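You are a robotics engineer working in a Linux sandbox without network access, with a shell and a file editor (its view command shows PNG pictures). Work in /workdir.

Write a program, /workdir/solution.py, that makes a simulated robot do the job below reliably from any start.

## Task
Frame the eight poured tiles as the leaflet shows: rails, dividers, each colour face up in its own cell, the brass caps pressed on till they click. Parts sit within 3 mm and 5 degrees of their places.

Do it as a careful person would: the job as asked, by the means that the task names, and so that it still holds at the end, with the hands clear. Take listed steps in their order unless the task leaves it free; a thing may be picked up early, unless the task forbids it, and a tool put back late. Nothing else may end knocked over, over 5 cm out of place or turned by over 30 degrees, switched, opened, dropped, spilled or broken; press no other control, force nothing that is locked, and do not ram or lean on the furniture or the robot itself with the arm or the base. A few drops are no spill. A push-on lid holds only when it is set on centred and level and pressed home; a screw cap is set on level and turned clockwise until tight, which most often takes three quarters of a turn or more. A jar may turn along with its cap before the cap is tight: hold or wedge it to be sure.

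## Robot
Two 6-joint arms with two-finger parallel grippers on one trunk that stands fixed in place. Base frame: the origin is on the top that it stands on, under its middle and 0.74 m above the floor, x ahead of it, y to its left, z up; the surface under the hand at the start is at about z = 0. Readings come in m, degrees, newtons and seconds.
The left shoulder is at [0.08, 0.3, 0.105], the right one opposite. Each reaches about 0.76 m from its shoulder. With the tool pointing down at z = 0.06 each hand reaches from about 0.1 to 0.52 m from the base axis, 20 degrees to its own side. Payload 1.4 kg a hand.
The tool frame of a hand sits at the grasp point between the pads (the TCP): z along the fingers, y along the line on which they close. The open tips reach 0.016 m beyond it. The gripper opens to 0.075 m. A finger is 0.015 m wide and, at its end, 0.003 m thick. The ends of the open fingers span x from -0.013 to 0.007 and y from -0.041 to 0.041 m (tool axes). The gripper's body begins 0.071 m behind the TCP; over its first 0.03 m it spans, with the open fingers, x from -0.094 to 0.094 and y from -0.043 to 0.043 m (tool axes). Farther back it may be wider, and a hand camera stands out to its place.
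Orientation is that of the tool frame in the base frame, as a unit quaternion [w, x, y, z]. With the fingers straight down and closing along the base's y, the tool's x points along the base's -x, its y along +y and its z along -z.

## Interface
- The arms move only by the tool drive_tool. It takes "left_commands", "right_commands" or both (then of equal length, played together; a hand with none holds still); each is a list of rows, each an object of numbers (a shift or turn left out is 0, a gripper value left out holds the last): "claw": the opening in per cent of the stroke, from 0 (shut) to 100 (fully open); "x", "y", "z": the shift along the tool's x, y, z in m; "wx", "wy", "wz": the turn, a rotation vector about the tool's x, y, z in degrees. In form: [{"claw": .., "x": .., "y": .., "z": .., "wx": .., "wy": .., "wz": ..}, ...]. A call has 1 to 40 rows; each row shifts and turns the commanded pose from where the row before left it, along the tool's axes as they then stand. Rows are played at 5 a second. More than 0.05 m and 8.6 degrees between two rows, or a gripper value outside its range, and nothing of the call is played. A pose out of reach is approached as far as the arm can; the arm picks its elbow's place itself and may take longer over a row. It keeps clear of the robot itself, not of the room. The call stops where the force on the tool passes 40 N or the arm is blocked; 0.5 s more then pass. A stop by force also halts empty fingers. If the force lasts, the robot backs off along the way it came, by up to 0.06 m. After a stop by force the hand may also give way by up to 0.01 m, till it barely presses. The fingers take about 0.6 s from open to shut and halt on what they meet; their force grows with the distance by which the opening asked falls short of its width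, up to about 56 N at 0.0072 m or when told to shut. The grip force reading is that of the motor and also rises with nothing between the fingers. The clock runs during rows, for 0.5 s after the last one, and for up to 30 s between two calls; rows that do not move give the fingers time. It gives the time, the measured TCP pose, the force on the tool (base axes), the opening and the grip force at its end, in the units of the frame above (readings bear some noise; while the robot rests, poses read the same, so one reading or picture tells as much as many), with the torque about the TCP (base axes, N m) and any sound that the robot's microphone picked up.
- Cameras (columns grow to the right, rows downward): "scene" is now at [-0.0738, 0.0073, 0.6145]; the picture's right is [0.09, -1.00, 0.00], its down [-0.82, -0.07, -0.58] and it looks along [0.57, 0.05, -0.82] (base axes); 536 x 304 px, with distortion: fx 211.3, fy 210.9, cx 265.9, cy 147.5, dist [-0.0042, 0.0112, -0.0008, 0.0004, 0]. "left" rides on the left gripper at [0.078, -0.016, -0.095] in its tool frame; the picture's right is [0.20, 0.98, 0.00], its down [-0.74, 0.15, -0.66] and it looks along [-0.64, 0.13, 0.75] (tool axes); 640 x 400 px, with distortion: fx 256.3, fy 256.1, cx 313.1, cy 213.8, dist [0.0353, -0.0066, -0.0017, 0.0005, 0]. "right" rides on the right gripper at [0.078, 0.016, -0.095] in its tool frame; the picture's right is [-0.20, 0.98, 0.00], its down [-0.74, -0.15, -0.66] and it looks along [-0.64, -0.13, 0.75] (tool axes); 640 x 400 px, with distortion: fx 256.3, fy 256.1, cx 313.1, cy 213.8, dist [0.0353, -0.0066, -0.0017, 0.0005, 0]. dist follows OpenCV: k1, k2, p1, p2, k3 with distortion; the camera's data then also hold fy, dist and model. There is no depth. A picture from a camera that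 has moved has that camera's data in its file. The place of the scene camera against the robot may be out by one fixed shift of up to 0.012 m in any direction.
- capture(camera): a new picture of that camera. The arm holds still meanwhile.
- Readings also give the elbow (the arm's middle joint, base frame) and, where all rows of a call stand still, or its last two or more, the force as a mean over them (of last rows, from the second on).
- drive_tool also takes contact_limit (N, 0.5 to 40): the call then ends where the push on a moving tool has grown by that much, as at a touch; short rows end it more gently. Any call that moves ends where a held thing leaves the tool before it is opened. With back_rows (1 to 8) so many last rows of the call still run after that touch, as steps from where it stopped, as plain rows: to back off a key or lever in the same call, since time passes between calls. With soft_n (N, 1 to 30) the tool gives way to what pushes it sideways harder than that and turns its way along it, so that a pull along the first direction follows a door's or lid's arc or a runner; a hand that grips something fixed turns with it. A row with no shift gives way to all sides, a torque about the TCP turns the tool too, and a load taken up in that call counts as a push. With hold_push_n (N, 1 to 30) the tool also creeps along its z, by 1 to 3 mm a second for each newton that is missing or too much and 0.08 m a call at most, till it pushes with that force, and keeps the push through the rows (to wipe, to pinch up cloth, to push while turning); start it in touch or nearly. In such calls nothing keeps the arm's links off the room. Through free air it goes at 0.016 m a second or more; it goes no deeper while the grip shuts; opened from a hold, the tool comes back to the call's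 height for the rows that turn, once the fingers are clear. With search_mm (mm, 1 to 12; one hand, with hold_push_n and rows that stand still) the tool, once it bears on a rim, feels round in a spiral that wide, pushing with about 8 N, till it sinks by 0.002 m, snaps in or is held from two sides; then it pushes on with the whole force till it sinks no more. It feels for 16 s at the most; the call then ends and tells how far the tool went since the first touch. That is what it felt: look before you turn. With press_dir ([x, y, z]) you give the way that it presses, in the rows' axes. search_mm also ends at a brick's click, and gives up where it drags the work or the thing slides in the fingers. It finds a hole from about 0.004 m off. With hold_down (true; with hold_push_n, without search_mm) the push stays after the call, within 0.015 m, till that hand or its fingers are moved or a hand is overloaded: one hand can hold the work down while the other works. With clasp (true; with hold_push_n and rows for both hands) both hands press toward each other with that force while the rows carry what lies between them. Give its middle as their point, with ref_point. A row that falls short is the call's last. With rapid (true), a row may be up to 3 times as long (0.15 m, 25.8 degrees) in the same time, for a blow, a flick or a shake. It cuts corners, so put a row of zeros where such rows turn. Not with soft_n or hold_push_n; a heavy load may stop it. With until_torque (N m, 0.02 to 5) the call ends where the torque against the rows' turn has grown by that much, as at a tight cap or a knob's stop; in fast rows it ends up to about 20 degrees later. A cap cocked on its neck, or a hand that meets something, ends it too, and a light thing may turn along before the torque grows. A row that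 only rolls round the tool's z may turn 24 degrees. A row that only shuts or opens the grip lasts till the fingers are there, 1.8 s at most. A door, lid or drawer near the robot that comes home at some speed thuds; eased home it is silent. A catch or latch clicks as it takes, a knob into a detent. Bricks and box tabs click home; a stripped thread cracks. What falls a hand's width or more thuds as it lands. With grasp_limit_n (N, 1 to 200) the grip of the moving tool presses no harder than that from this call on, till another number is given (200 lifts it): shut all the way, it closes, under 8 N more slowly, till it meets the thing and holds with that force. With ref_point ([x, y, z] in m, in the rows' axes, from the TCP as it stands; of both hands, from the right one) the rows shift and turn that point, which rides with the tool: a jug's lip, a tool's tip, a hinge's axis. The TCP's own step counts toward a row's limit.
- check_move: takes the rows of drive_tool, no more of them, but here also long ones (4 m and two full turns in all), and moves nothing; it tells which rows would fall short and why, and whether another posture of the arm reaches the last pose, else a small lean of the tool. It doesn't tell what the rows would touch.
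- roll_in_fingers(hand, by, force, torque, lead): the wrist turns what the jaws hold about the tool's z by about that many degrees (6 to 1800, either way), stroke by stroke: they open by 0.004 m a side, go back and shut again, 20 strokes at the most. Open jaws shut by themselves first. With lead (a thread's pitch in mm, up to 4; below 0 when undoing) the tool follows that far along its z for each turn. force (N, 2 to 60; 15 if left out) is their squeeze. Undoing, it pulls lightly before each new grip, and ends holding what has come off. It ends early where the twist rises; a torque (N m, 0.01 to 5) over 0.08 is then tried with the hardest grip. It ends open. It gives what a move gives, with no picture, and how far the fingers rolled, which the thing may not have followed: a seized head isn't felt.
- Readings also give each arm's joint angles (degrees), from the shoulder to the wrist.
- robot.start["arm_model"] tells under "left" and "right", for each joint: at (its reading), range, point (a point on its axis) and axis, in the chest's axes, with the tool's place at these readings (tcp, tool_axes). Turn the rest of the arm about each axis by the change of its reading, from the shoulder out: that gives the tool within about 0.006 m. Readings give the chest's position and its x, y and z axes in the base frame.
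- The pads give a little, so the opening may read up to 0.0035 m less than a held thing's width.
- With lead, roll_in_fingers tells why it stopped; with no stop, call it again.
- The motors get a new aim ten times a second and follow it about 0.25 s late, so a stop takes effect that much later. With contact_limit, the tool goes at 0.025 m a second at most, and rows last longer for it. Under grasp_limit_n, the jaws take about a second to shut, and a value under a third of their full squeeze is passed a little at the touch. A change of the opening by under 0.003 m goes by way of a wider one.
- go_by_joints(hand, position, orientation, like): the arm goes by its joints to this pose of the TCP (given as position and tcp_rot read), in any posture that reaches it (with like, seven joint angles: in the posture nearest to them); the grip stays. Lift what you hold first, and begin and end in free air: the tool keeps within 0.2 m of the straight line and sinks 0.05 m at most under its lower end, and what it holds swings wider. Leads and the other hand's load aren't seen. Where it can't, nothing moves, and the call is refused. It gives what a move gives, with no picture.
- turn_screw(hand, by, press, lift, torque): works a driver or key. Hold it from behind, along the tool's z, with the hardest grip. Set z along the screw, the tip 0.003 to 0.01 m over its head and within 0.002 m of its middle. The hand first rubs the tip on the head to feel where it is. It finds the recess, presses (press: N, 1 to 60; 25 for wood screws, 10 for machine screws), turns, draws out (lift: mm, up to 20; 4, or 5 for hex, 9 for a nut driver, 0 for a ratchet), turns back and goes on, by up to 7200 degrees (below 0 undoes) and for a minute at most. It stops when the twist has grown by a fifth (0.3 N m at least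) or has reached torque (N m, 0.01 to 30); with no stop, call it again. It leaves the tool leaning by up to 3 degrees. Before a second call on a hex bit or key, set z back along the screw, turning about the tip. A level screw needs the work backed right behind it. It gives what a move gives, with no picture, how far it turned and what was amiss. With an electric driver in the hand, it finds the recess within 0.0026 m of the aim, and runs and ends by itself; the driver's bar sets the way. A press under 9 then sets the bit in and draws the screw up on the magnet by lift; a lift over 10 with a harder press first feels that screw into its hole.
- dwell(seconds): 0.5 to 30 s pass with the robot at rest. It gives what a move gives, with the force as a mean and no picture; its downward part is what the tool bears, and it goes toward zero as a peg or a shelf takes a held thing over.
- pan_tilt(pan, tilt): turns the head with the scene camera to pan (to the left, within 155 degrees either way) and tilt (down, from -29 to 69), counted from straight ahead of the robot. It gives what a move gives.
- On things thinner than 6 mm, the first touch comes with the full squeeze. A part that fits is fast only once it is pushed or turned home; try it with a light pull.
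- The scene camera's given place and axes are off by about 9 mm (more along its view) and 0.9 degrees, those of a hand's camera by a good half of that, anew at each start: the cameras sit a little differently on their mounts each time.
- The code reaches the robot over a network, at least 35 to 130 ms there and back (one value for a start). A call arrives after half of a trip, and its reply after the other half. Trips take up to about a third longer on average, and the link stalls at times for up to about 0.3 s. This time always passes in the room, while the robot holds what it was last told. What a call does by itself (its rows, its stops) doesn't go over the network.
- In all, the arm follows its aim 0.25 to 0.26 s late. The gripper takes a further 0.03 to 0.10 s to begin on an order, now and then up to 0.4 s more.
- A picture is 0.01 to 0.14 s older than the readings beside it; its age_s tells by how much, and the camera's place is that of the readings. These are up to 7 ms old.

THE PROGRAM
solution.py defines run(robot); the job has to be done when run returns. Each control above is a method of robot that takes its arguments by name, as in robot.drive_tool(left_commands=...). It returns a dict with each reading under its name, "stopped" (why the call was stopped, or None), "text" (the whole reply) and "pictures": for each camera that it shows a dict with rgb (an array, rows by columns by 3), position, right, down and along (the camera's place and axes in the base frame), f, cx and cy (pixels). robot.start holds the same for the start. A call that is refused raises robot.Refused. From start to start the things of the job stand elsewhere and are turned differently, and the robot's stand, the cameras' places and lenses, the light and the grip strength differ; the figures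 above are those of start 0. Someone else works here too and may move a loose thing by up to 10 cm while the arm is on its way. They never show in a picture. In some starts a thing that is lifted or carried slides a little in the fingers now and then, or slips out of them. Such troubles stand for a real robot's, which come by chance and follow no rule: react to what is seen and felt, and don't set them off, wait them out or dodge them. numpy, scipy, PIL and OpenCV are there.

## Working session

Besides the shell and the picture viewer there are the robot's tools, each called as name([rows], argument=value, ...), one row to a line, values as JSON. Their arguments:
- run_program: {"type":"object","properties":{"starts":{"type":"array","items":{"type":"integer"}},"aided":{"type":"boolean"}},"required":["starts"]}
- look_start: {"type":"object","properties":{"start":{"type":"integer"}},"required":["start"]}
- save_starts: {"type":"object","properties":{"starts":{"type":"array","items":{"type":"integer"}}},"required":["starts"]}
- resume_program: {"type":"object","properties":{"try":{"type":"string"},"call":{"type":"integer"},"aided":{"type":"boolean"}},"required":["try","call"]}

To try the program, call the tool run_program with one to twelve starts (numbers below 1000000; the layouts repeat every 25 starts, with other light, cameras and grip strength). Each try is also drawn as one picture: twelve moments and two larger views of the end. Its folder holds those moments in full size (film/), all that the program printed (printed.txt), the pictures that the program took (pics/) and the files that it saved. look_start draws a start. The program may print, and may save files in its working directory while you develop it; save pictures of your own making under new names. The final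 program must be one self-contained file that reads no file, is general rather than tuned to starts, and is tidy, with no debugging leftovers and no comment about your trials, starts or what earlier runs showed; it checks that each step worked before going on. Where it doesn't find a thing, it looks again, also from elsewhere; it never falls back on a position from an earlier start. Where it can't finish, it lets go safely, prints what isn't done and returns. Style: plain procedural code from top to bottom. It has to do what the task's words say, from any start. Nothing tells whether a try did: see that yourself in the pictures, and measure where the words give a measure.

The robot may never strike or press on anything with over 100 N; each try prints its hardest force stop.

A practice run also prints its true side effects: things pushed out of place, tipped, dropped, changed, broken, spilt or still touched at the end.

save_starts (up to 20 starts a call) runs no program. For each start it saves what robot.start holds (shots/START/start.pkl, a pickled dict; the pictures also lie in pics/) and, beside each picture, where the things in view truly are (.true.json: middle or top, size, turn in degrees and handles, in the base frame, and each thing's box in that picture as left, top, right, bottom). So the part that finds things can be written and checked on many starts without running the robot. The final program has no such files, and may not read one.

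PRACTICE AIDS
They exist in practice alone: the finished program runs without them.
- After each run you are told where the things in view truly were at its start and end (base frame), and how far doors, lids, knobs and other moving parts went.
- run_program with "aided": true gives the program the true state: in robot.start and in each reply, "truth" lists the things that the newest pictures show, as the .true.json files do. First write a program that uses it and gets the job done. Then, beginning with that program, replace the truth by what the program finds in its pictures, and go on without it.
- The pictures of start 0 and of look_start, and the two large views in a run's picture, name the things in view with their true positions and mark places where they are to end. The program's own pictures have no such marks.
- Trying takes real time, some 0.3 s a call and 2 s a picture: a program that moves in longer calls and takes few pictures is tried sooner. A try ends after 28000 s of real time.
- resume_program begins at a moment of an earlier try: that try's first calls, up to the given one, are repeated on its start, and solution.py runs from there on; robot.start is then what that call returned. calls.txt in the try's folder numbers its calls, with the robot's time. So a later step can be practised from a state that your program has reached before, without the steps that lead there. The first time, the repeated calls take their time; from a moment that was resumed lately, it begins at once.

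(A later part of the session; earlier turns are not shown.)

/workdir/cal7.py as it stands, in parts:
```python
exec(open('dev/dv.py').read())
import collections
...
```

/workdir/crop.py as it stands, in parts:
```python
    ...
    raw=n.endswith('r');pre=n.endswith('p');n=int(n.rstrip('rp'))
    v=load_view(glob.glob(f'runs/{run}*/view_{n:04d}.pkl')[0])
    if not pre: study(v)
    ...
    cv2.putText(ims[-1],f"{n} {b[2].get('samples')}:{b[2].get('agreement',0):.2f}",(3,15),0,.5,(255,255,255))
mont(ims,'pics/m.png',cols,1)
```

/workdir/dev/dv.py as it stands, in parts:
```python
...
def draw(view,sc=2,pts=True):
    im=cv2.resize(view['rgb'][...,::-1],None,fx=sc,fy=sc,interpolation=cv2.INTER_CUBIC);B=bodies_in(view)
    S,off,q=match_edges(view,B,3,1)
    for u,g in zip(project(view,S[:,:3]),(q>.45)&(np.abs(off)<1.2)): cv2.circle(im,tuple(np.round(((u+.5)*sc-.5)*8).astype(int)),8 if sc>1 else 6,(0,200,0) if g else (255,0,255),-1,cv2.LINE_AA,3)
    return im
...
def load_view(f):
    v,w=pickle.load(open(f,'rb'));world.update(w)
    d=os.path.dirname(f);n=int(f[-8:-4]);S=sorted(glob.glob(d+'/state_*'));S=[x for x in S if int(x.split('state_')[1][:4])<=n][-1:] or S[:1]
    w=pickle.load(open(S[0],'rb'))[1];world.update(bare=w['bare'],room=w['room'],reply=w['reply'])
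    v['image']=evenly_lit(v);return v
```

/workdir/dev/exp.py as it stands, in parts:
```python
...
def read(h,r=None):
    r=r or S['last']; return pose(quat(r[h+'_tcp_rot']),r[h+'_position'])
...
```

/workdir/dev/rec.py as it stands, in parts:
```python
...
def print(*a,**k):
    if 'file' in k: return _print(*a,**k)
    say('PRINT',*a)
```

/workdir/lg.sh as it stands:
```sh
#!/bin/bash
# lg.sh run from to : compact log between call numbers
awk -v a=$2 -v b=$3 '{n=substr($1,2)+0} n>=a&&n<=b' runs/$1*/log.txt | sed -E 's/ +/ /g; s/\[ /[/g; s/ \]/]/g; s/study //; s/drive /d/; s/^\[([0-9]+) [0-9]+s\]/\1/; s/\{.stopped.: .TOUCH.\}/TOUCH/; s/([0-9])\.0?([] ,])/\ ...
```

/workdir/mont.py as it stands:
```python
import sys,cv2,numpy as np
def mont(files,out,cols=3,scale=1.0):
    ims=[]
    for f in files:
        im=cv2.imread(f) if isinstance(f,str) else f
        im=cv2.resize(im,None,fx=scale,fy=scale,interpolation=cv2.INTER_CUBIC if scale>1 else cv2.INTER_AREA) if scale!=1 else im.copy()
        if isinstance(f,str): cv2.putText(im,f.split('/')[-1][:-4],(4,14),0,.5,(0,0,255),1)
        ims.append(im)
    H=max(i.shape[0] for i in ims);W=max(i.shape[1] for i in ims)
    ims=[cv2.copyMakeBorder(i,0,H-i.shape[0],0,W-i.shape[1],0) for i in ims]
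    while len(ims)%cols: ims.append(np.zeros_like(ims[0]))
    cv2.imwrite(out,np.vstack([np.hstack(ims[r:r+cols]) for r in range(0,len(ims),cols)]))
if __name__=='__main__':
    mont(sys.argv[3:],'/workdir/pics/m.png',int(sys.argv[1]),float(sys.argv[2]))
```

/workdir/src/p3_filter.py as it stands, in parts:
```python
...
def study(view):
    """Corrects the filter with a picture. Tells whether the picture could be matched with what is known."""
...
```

run_program(starts=[100,101], aided=true)

```text
start 100: the program ran to its end; ended at 438 s after 274 calls; force stops 0; side effects: none; picture: runs/016_start100/film.png
truly, at the start (base frame, m): long frame rail middle [0.497, 0.035, 0.006], turned -89.0 degrees; short frame rail middle [0.295, -0.173, 0.006], turned -3.0 degrees; long frame rail middle [0.17, 0.032, 0.006], turned 75.0 degrees; short frame rail middle [0.285, -0.236, 0.006], turned 9.0 degrees; long divider middle [0.343, -0.285, 0.005], turned 0.0 degrees; short divider middle [0.411, -0.212, 0.005], turned -99.0 degrees; short divider middle [0.577, -0.308, 0.005], turned 64.0 degrees; short divider middle [0.442, -0.348, 0.005], turned -9.0 degrees; teal poured tile middle [0.199, 0.361, 0.01], turned 114.0 degrees; gold poured tile middle [0.272, 0.451, 0.01], turned 80.0 degrees; cream poured tile middle [0.499, 0.243, 0.01], turned 92.0 degrees; green poured tile middle [0.251, 0.245, 0.01], turned -167.0 degrees; blue poured tile middle [0.581, 0.399, 0.01], turned -179.0 degrees; purple poured tile middle [0.464, 0.356, 0.01], turned 129.0 degrees; pink poured tile middle [0.175, 0.246, 0.01], turned -6.0 degrees; red poured tile middle [0.358, 0.282, 0.01], turned -170.0 degrees
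truly, at the end (base frame, m): long frame rail middle [0.293, 0.025, 0.019], turned -90.0 degrees; short frame rail middle [0.363, 0.158, 0.019], turned 0.0 degrees; long frame rail middle [0.432, 0.025, 0.019], turned 90.0 degrees; short frame rail middle [0.363, -0.109, 0.019], turned 0.0 degrees; long divider middle [0.343, -0.285, 0.005], turned 0.0 degrees; short divider middle [0.411, -0.212, 0.005], turned -99.0 degrees; short divider middle [0.577, -0.308, 0.005], turned 64.0 degrees; short divider middle [0.442, -0.348, 0.005], turned -9.0 degrees; teal poured tile middle [0.199, 0.361, 0.01], turned 114.0 degrees; gold poured tile middle [0.272, 0.451, 0.01], turned 80.0 degrees; cream poured tile middle [0.499, 0.243, 0.01], turned 92.0 degrees; green poured tile middle [0.251, 0.245, 0.01], turned -167.0 degrees; blue poured tile middle [0.581, 0.399, 0.01], turned -179.0 degrees; purple poured tile middle [0.464, 0.356, 0.01], turned 129.0 degrees; pink poured tile middle [0.175, 0.246, 0.01], turned -6.0 degrees; red poured tile middle [0.358, 0.282, 0.01], turned -170.0 degrees

start 101: the program ran to its end; ended at 756 s after 595 calls; force stops 0; side effects: none; picture: runs/016_start101/film.png
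truly, at the start (base frame, m): long frame rail middle [0.515, -0.053, 0.006], turned -90.0 degrees; short frame rail middle [0.272, -0.262, 0.006], turned -6.0 degrees; long frame rail middle [0.144, -0.134, 0.006], turned -95.0 degrees; short frame rail middle [0.309, -0.325, 0.006], turned 9.0 degrees; long divider middle [0.389, -0.417, 0.005], turned -3.0 degrees; short divider middle [0.437, -0.326, 0.005], turned -67.0 degrees; short divider middle [0.566, -0.508, 0.005], turned 55.0 degrees; short divider middle [0.578, -0.275, 0.005], turned 13.0 degrees; teal poured tile middle [0.275, 0.215, 0.01], turned 104.0 degrees; gold poured tile middle [0.593, 0.256, 0.01], turned 109.0 degrees; cream poured tile middle [0.404, 0.241, 0.01], turned 173.0 degrees; green poured tile middle [0.054, 0.163, 0.01], turned -64.0 degrees; blue poured tile middle [0.357, 0.161, 0.01], turned -34.0 degrees; purple poured tile middle [0.114, 0.083, 0.01], turned 90.0 degrees; pink poured tile middle [0.219, -0.042, 0.01], turned 94.0 degrees; red poured tile middle [0.347, 0.335, 0.01], turned -160.0 degrees
truly, at the end (base frame, m): long frame rail middle [0.309, -0.073, 0.019], turned -90.0 degrees; short frame rail middle [0.272, -0.262, 0.006], turned -6.0 degrees; long frame rail middle [0.433, -0.076, 0.019], turned -90.0 degrees; short frame rail middle [0.378, -0.029, 0.019], turned 90.0 degrees; long divider middle [0.389, -0.417, 0.005], turned -3.0 degrees; short divider middle [0.437, -0.326, 0.005], turned -67.0 degrees; short divider middle [0.566, -0.508, 0.005], turned 55.0 degrees; short divider middle [0.578, -0.275, 0.005], turned 13.0 degrees; teal poured tile middle [0.275, 0.215, 0.01], turned 104.0 degrees; gold poured tile middle [0.593, 0.256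, 0.01], turned 109.0 degrees; cream poured tile middle [0.404, 0.241, 0.01], turned 173.0 degrees; green poured tile middle [0.054, 0.163, 0.01], turned -64.0 degrees; blue poured tile middle [0.357, 0.161, 0.01], turned -34.0 degrees; purple poured tile middle [0.114, 0.083, 0.01], turned 90.0 degrees; pink poured tile middle [0.219, -0.042, 0.01], turned 94.0 degrees; red poured tile middle [0.347, 0.335, 0.01], turned -160.0 degrees
 "/workdir/src/p9_run.py", line 45, in fill
    raise Failed(f"the {kind} is not in its place")
<run_path>.Failed: the short rail is not in its place
```

```bash
cd /workdir; tail -qn1 runs/016*/log.txt; grep -h "BRING\|SITS\|PRINT\|REFIT" runs/016_start100/log.txt | cut -c1-120; echo; grep -h "BRING\|SITS\|PRINT\|REFIT" runs/016_start101/log.txt | cut -c1-130 | head -24
```

```text
[274 438s] real 686.5646131038666
[595 756s] real 1255.5515785217285
[30 73s] === BRING long rail [69.  0.]
[53 102s] SITS True 217 0.99 0.97 [ 0.   0.4  0.  -0.  -0.1  0.1] true z 19 t0
[53 102s] === BRING long rail [-69.   0.]
[60 122s] PRINT Trying again: the long rail is not under the fingers
[61 124s] === BRING long rail [-69.   0.]
[88 173s] SITS True 259 0.92 0.89 [-0.4  0.  -0.  -0.  -0.1 -0. ] true z 19 t0
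[88 173s] === BRING short rail [  0. 133.]
[122 215s] SITS True 93 0.96 0.92 [-0.4  0.4 -0.1 -0.  -0.  -0.1] true z 19 t0
[122 215s] === BRING short rail [   0. -133.]
[146 255s] SITS True 100 0.97 0.95 [ 0.2 -0.6 -0.1  0.  -0.   0. ] true z 19 t0
[146 255s] === BRING cap [ 69. 133.]
[161 275s] REFIT cap 0.75 0.89 [ -1.1  -0.8   1.4   1.5 -12.4   0.6]
[161 275s] PRINT Trying again: the right arm can't reach that far
[167 286s] === BRING cap [ 69. 133.]
[242 382s] SITS True 19 0.84 0.77 [ 0.  -0.4  0.   0.   0.  -0. ] 
[242 382s] === BRING cap [  69. -133.]
[274 438s] SITS True 18 0.78 0.71 [ 0.3 -0.1  0.  -0.  -0.  -0. ] 

[28 73s] === BRING long rail [69.  0.]
[52 115s] SITS True 257 0.98 0.95 [ 0.4 -0.1  0.1 -0.  -0.1 -0. ] true z 19 t0
[52 115s] === BRING long rail [-69.   0.]
[147 220s] PRINT Trying again: the long rail does not go in
[153 229s] === BRING long rail [-69.   0.]
[247 324s] PRINT Trying again: the long rail does not go in
[253 333s] === BRING long rail [-69.   0.]
[263 344s] PRINT Trying again: the long rail slipped out
[263 344s] === BRING long rail [-69.   0.]
[264 345s] PRINT Trying again: the right arm stopped: stopped in row 2 (right hand): the held thing left the tool; the commanded p
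[264 345s] === BRING long rail [-69.   0.]
[296 400s] SITS True 258 0.94 0.9 [0.9 0.8 0.1 0.  0.  0. ] true z 19 t0
[296 400s] === BRING short rail [  0. 133.]
[322 431s] REFIT short rail 0.51 0.51 [0. 0. 0. 0. 0. 0.]
[339 448s] PRINT Trying again: the right arm can't reach that far
[346 461s] === BRING short rail [  0. 133.]
[387 507s] PRINT Trying again: the right arm can't reach that far
[393 519s] === BRING short rail [  0. 133.]
[417 546s] REFIT short rail 0.65 0.65 [0. 0. 0. 0. 0. 0.]
[438 567s] REFIT short rail 0.51 0.73 [ 0.6  0.6 -4.6 -0.3 -2.9 -0.1]
[438 567s] PRINT Trying again: the right arm can't reach that far
[446 581s] === BRING short rail [  0. 133.]
[482 619s] REFIT short rail 0.53 0.53 [0. 0. 0. 0. 0. 0.]
[490 628s] PRINT Trying again: the right arm can't reach that far
```

```bash
cd /workdir; ./lg.sh 016_start100 242 274 330 | grep -v "cam [0-9.]* *$"; echo; ./lg.sh 016_start101 60 82 | grep -v "cam [0-9.]* *$"; ./lg.sh 016_start101 255 264 | cut -c1-150
```

```text
242 SITS True 19 0.84 0.77 [0 -0.4 0 0 0 -0] 
242 === BRING cap [69 -133]
242 plan cap [524 -251] r c0.6 p15 
251 dr 3 12.6 6 F [0.1, -0.3, 1.2] op 0.0267 
252 pinch [0.7 0.3 14.3] op [0.075, 0.0148]
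254 r 0.98 cam 0.3 held 9:1.00 slid [0 0 -0] 
256 r 0.97 cam 0.6 held 9:1.00 slid [0 0 0] off [-1.7 0.9 22.5 -0.1 -0.4 0] 
258 r 0.97 cam 1.1 held 8:0.88 slid [0 0 0] off [-1 0.8 12 -0.4 0.2 -0.1] 
259 dr 5 12.9 6 F [-1, -0.3, 0.3] op 0.0148 TOUCH
260 dr 4 8.2 6 F [0.1, 0.1, -0.6] op 0.0148 TOUCH
261 dr 3 6.6 6 F [1.6, 1.2, 1.9] op 0.0148 
262 r 0.97 cam 0.5 held 9:1.00 slid [-0 0 0.1] off [1 0 1.5 0.3 -0 0.1] 
263 dr 11 23.5 10 F [-4.3, -1.8, -0.2] op 0.0148 {'stopped': 'TOUCH', 'heard': 'snap'}
264 r 0.97 cam 0.2 held 9:0.89 slid [-0 0 0] off [1.3 -0 0.5 0.2 0.2 0.1] 
265 dr 11 24.7 16 F [-3.2, -1.7, 1.9] op 0.0148 TOUCH
266 r 0.97 cam 0.3 held 9:0.78 slid [-0 0 0] off [1.1 -0 0.5 0.3 0.1 0] 
267 dr 11 24.7 22 F [-5.3, -1.6, 2.4] op 0.0148 TOUCH
268 r 0.97 cam 0.8 held 9:0.78 slid [-0 0 0] off [1.2 0.2 0.5 0.4 -0 -0] 
269 dr 12 25.1 28 F [-2.7, -2.1, 12.5] op 0.0148 TOUCH
270 r 0.97 cam 1.1 held 9:1.00 slid [-0 0 0.1] off [1.4 0.2 0.3 0.9 -0.9 -0.1] 
274 SITS True 18 0.78 0.71 [0.3 -0.1 0 -0 -0 -0] 
274 real 686.5646131038666

61 dr 3 10.3 6 F [-1.5, -0.1, -0.7] op 0.0329 TOUCH
62 dr 1 2.6 6 F [-3.4, -1.8, 0.1] op 0.0329 
63 pinch [-63 0.1 45.4] op [0.0747, 0.0208]
65 r 0.82 cam 0.6 held 155:0.88 slid [-1 -0.1 -0.2] ['gold:17:0.06']
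67 r 0.90 cam 1.3 held 155:0.97 slid [-0.1 -0 -0.1] off [-2 0.6 33.3 -0.1 -0.1 -0.3] true z 52 t1 
69 r 0.93 cam 1.1 held 155:0.95 slid [0 0.1 0.1] off [0.3 0.9 24 -0.3 0 -0.2] true z 43 t1 
70 dr 10 25 6 F [-2.1, -0.9, -1.6] op 0.0208 TOUCH
71 dr 8 19.2 6 F [-0.1, -0.6, 0.8] op 0.0208 TOUCH
72 r 0.94 cam 0.3 held 150:0.91 slid [0.6 1.2 1.1] off [-0.2 0.4 15.9 -1.3 0.2 -0] true z 35 t2 
74 r 0.86 cam 0.2 held 150:0.95 slid [0.1 0.1 0.1] off [1.5 -0.5 21.4 -0.2 -0.1 -0] true z 41 t1 ['board:116:0.41']
75 dr 9 23.2 6 F [-0.8, -0.4, 1.1] op 0.0208 TOUCH
76 dr 8 20.2 6 F [-1.3, -1.4, 0.9] op 0.0208 TOUCH
77 r 0.85 cam 0.3 held 149:0.92 slid [0 0.1 0.1] off [2.8 1.1 19.6 0.3 -0.2 -0] true z 39 t1 ['board:114:0.40']
79 r 0.93 cam 0.4 held 149:0.97 slid [0 0 0] off [-0.2 -0.3 21.8 -0.1 0.6 -0] true z 41 t1 
80 dr 9 23.6 6 F [0.6, -0.4, 0.4] op 0.0208 TOUCH
81 dr 8 19.7 6 F [-2.7, -0.9, 0.9] op 0.0208 TOUCH
82 r 0.92 cam 0.1 held 149:0.99 slid [0.1 0.1 0.1] off [-0.7 -0.1 18.9 -0 0.5 -0] true z 38 t1 
256 r 0.85 cam 0.5 ['board:133:0.42']
259 r 0.82 cam 0.3 ['board:129:0.31']
261 dr 3 11.4 6 F [0.1, -1, 1.7] op 0.0329 
262 pinch [-66.7 -0.5 31.4] op [0.0747, 0.0212]
263 PRINT Trying again: the long rail slipped out
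263 === BRING long rail [-69 0]
264 dr 7 125 F [1.8, 1.3, 0.3] op 0 {'stopped': 'stopped in row 2 (right hand): the held thing left the tool; the commanded pose is now the measured o
264 PRINT Trying again: the right arm stopped: stopped in row 2 (right hand): the held thing left the tool; the commanded pose is now the measured one
264 === BRING long rail [-69 0]
```

```bash
cd /workdir; export OPENBLAS_NUM_THREADS=1; grep heard runs/016*/log.txt | cut -c1-150; cat > show.py <<'E'
exec(open('dev/dv.py').read())
# show.py run scale cols x0 y0 x1 y1 n...
run,sc,cols=sys.argv[1],float(sys.argv[2]),int(sys.argv[3]);x0,y0,x1,y1=map(int,sys.argv[4:8]);ims=[];k=int(np.ceil(sc))
for n in sys.argv[8:]:
    raw=n.endswith('r');pre=n.endswith('p');n=int(n.rstrip('rp'))
    v=load_view(glob.glob(f'runs/{run}*/view_{n:04d}.pkl')[0])
    if not pre and not raw: study(v)
    im=cv2.resize(v['rgb'][...,::-1],None,fx=k,fy=k,interpolation=cv2.INTER_CUBIC) if raw else draw(v,k)
    im=cv2.resize(im[y0*k:y1*k,x0*k:x1*k],None,fx=sc/k,fy=sc/k,interpolation=cv2.INTER_AREA);cv2.putText(im,str(n),(3,15),0,.5,(255,255,255));ims.append(im)
mont(ims,'pics/m.png',cols,1)
E
python3 show.py 016_start101 2 2 150 0 500 360 72 77
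```

```text
runs/016_start100/log.txt:[231 366s] drive l 11 24.1 10 F [2.3, -1.4, 3.1] op 0.0146 {'stopped': 'TOUCH', 'heard': 'snap'}
runs/016_start100/log.txt:[263 421s] drive r 11 23.5 10 F [-4.3, -1.8, -0.2] op 0.0148 {'stopped': 'TOUCH', 'heard': 'snap'}
```

View /workdir/pics/m.png

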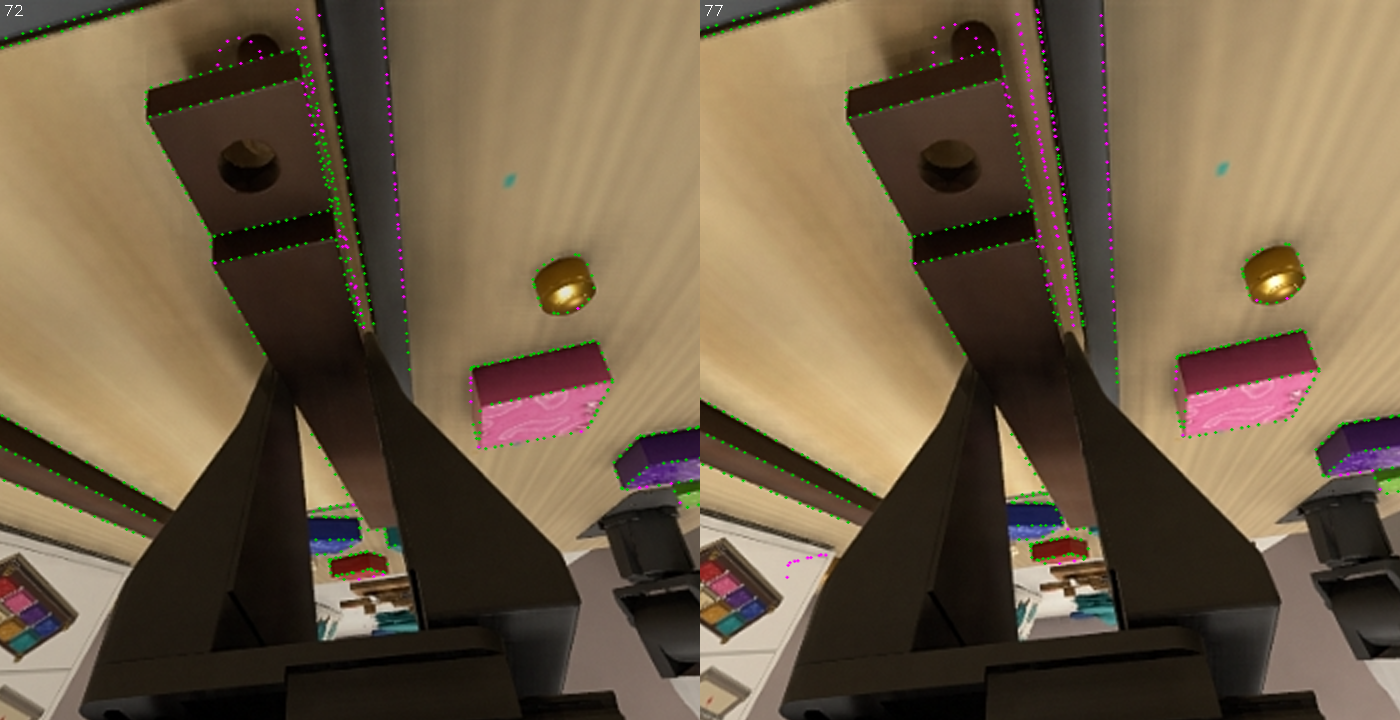

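```bash
cd /workdir; python3 - <<'E'
import json,glob,collections
C=collections.defaultdict(collections.Counter)
for f in glob.glob('shots/*/pics/*.true.json'):
    j=json.load(open(f));j=j if isinstance(j,list) else next(v for v in j.values() if isinstance(v,list))
    for t in j: C[t['name'].split()[-1] if 'tile' in t['name'] else t['name']][tuple(t.get('size',()))]+=1
for k,v in C.items(): print(k,dict(v))
E
ls runs/016_start101/film; ./lg.sh 016_start101 0 53 | grep -v "^[0-9]* d" | cut -c1-140 | head -24;  ./lg.sh 016_start101 276 296 | grep -v "^[0-9]* d" | cut -c1-150
```

```text
long frame rail {(0.288, 0.022, 0.012): 240}
short frame rail {(0.16, 0.022, 0.012): 240}
long divider {(0.243, 0.012, 0.01): 120}
short divider {(0.115, 0.012, 0.01): 360}
tile {(0.05, 0.05, 0.02): 942}
corner cap {(0.016, 0.016, 0.013): 18}
00_0s.png
01_20s.png
02_73s.png
03_102s.png
04_148s.png
05_186s.png
06_261s.png
07_324s.png
08_443s.png
09_546s.png
10_714s.png
11_756s.png
14 s 0.98 cam 3.6 
15 s 0.99 cam 0.5 
15 s 0.95 cam 0.8 
17 l 0.92 cam 3 
19 l 0.94 cam 3.7 
19 l 0.94 cam 0 
21 l 0.96 cam 3.4 
21 l 0.96 cam 0.1 
24 r 0.96 cam 10.4 
26 r 0.89 cam 2.9 
28 r 0.91 cam 2.5 ['gold:23:0.04']
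28 === BRING long rail [69 0]
28 plan long rail [148 -134] l c0.8 p25 
32 l 0.95 cam 0.3 
35 l 0.94 cam 0.9 
38 pinch [-60.8 -0.1 45.7] op [0.0208, 0.075]
40 l 0.96 cam 0.6 held 146:0.86 slid [0.8 -0.4 -0.4] 
42 l 0.96 cam 0.7 held 145:0.83 slid [-0.1 -0.2 -0.1] off [2.6 -1.9 34.2 0.2 0 0.3] true z 53 t1 
44 l 0.97 cam 0.6 held 145:0.82 slid [-0 -0.1 -0] off [0.3 -0.5 21.5 0.2 -0.1 0.1] true z 40 t1 
46 l 0.98 cam 1.1 held 143:0.81 slid [0 0 0] off [0.3 -1.7 1.4 -0.1 -0.4 -0.1] true z 20 t1 
52 l 0.90 cam 1.8 
52 SITS True 257 0.98 0.95 [0.4 -0.1 0.1 -0 -0.1 -0] true z 19 t0
52 === BRING long rail [-69 0]
52 plan long rail [519 -49] r c1.8 p25 
277 pinch [-67.1 -2.8 32.9] op [0.0747, 0.0208]
279 r 0.78 cam 0.7 held 169:1.00 slid [-0.5 -0.1 0.1] ['board:135:0.35']
281 r 0.95 cam 0.2 held 170:0.92 slid [-0.2 -0.3 -0.2] off [-0.8 -0.5 32.9 0.1 0 -0.1] true z 53 t0 
283 r 0.95 cam 0.4 held 172:0.90 slid [0 -0 0] off [-0.5 -0.2 23.5 0.1 0 -0] true z 43 t0 
286 r 0.96 cam 0.2 held 174:0.91 slid [0 -0 0.1] off [-0 0.4 19.3 0.1 -0.1 0.1] true z 39 t0 
288 r 0.97 cam 0.4 held 175:0.86 slid [-0 -0.1 -0.1] off [1.5 0.3 21.7 -0.3 -0 -0.3] true z 41 t0 
290 r 0.93 cam 0.6 held 145:0.92 slid [0.1 0.2 0.2] off [3.7 2.1 -0.7 -0 -0.5 -0.1] true z 19 t0 
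296 r 0.86 cam 1.9 
296 SITS True 258 0.94 0.9 [0.9 0.8 0.1 0 0 0] true z 19 t0
296 === BRING short rail [0 133]
296 plan short rail [316 -323] r c0.3 p15 
```

```bash
cd /workdir; export OPENBLAS_NUM_THREADS=1; python3 show.py 016_start101 1.1 2 0 0 640 400 20 52 296 $(ls runs/016_start101/view_* | tail -1 | sed -E 's/.*view_0*([0-9]+).pkl/\1/')
```

```text
Traceback (most recent call last):
  File "/workdir/show.py", line 6, in <module>
    v=load_view(glob.glob(f'runs/{run}*/view_{n:04d}.pkl')[0])
                ~~~~~~~~~~~~~~~~~~~~~~~~~~~~~~~~~~~~~~~~~~^^^
IndexError: list index out of range
```

```bash
cd /workdir; ls; wc -l src/*.py dev/*.py; cat solution.py
```

```text
__pycache__
a.txt
b.txt
cal1.py
cal2.py
cal3.py
cal4.py
cal5.py
cal6.py
cal7.py
crop.py
dev
lay.py
lg.sh
mont.py
pics
runs
shots
show.py
solution.py
src
start0
t.py
t2.py
t3.py
   194 src/p1_math.py
   264 src/p2_shapes.py
   285 src/p3_filter.py
   214 src/p4_find.py
   227 src/p5_move.py
   100 src/p6_survey.py
   127 src/p7_plan.py
   222 src/p8_skills.py
    45 src/p9_run.py
    34 dev/ba.py
    55 dev/dv.py
    12 dev/ed.py
    47 dev/exp.py
    39 dev/geo.py
    51 dev/kin.py
    71 dev/rec.py
   156 dev/vis.py
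  2143 total
exec(open('/workdir/dev/dv.py').read())
exec(open('/workdir/dev/rec.py').read())
def body():
    survey()
    for places in STEPS[:2]:
        for kind,place in places: fill(kind,place)
    for kind,place in STEPS[2][:2]: fill(kind,place)
def run(robot):
    dev_run(robot,body)
```

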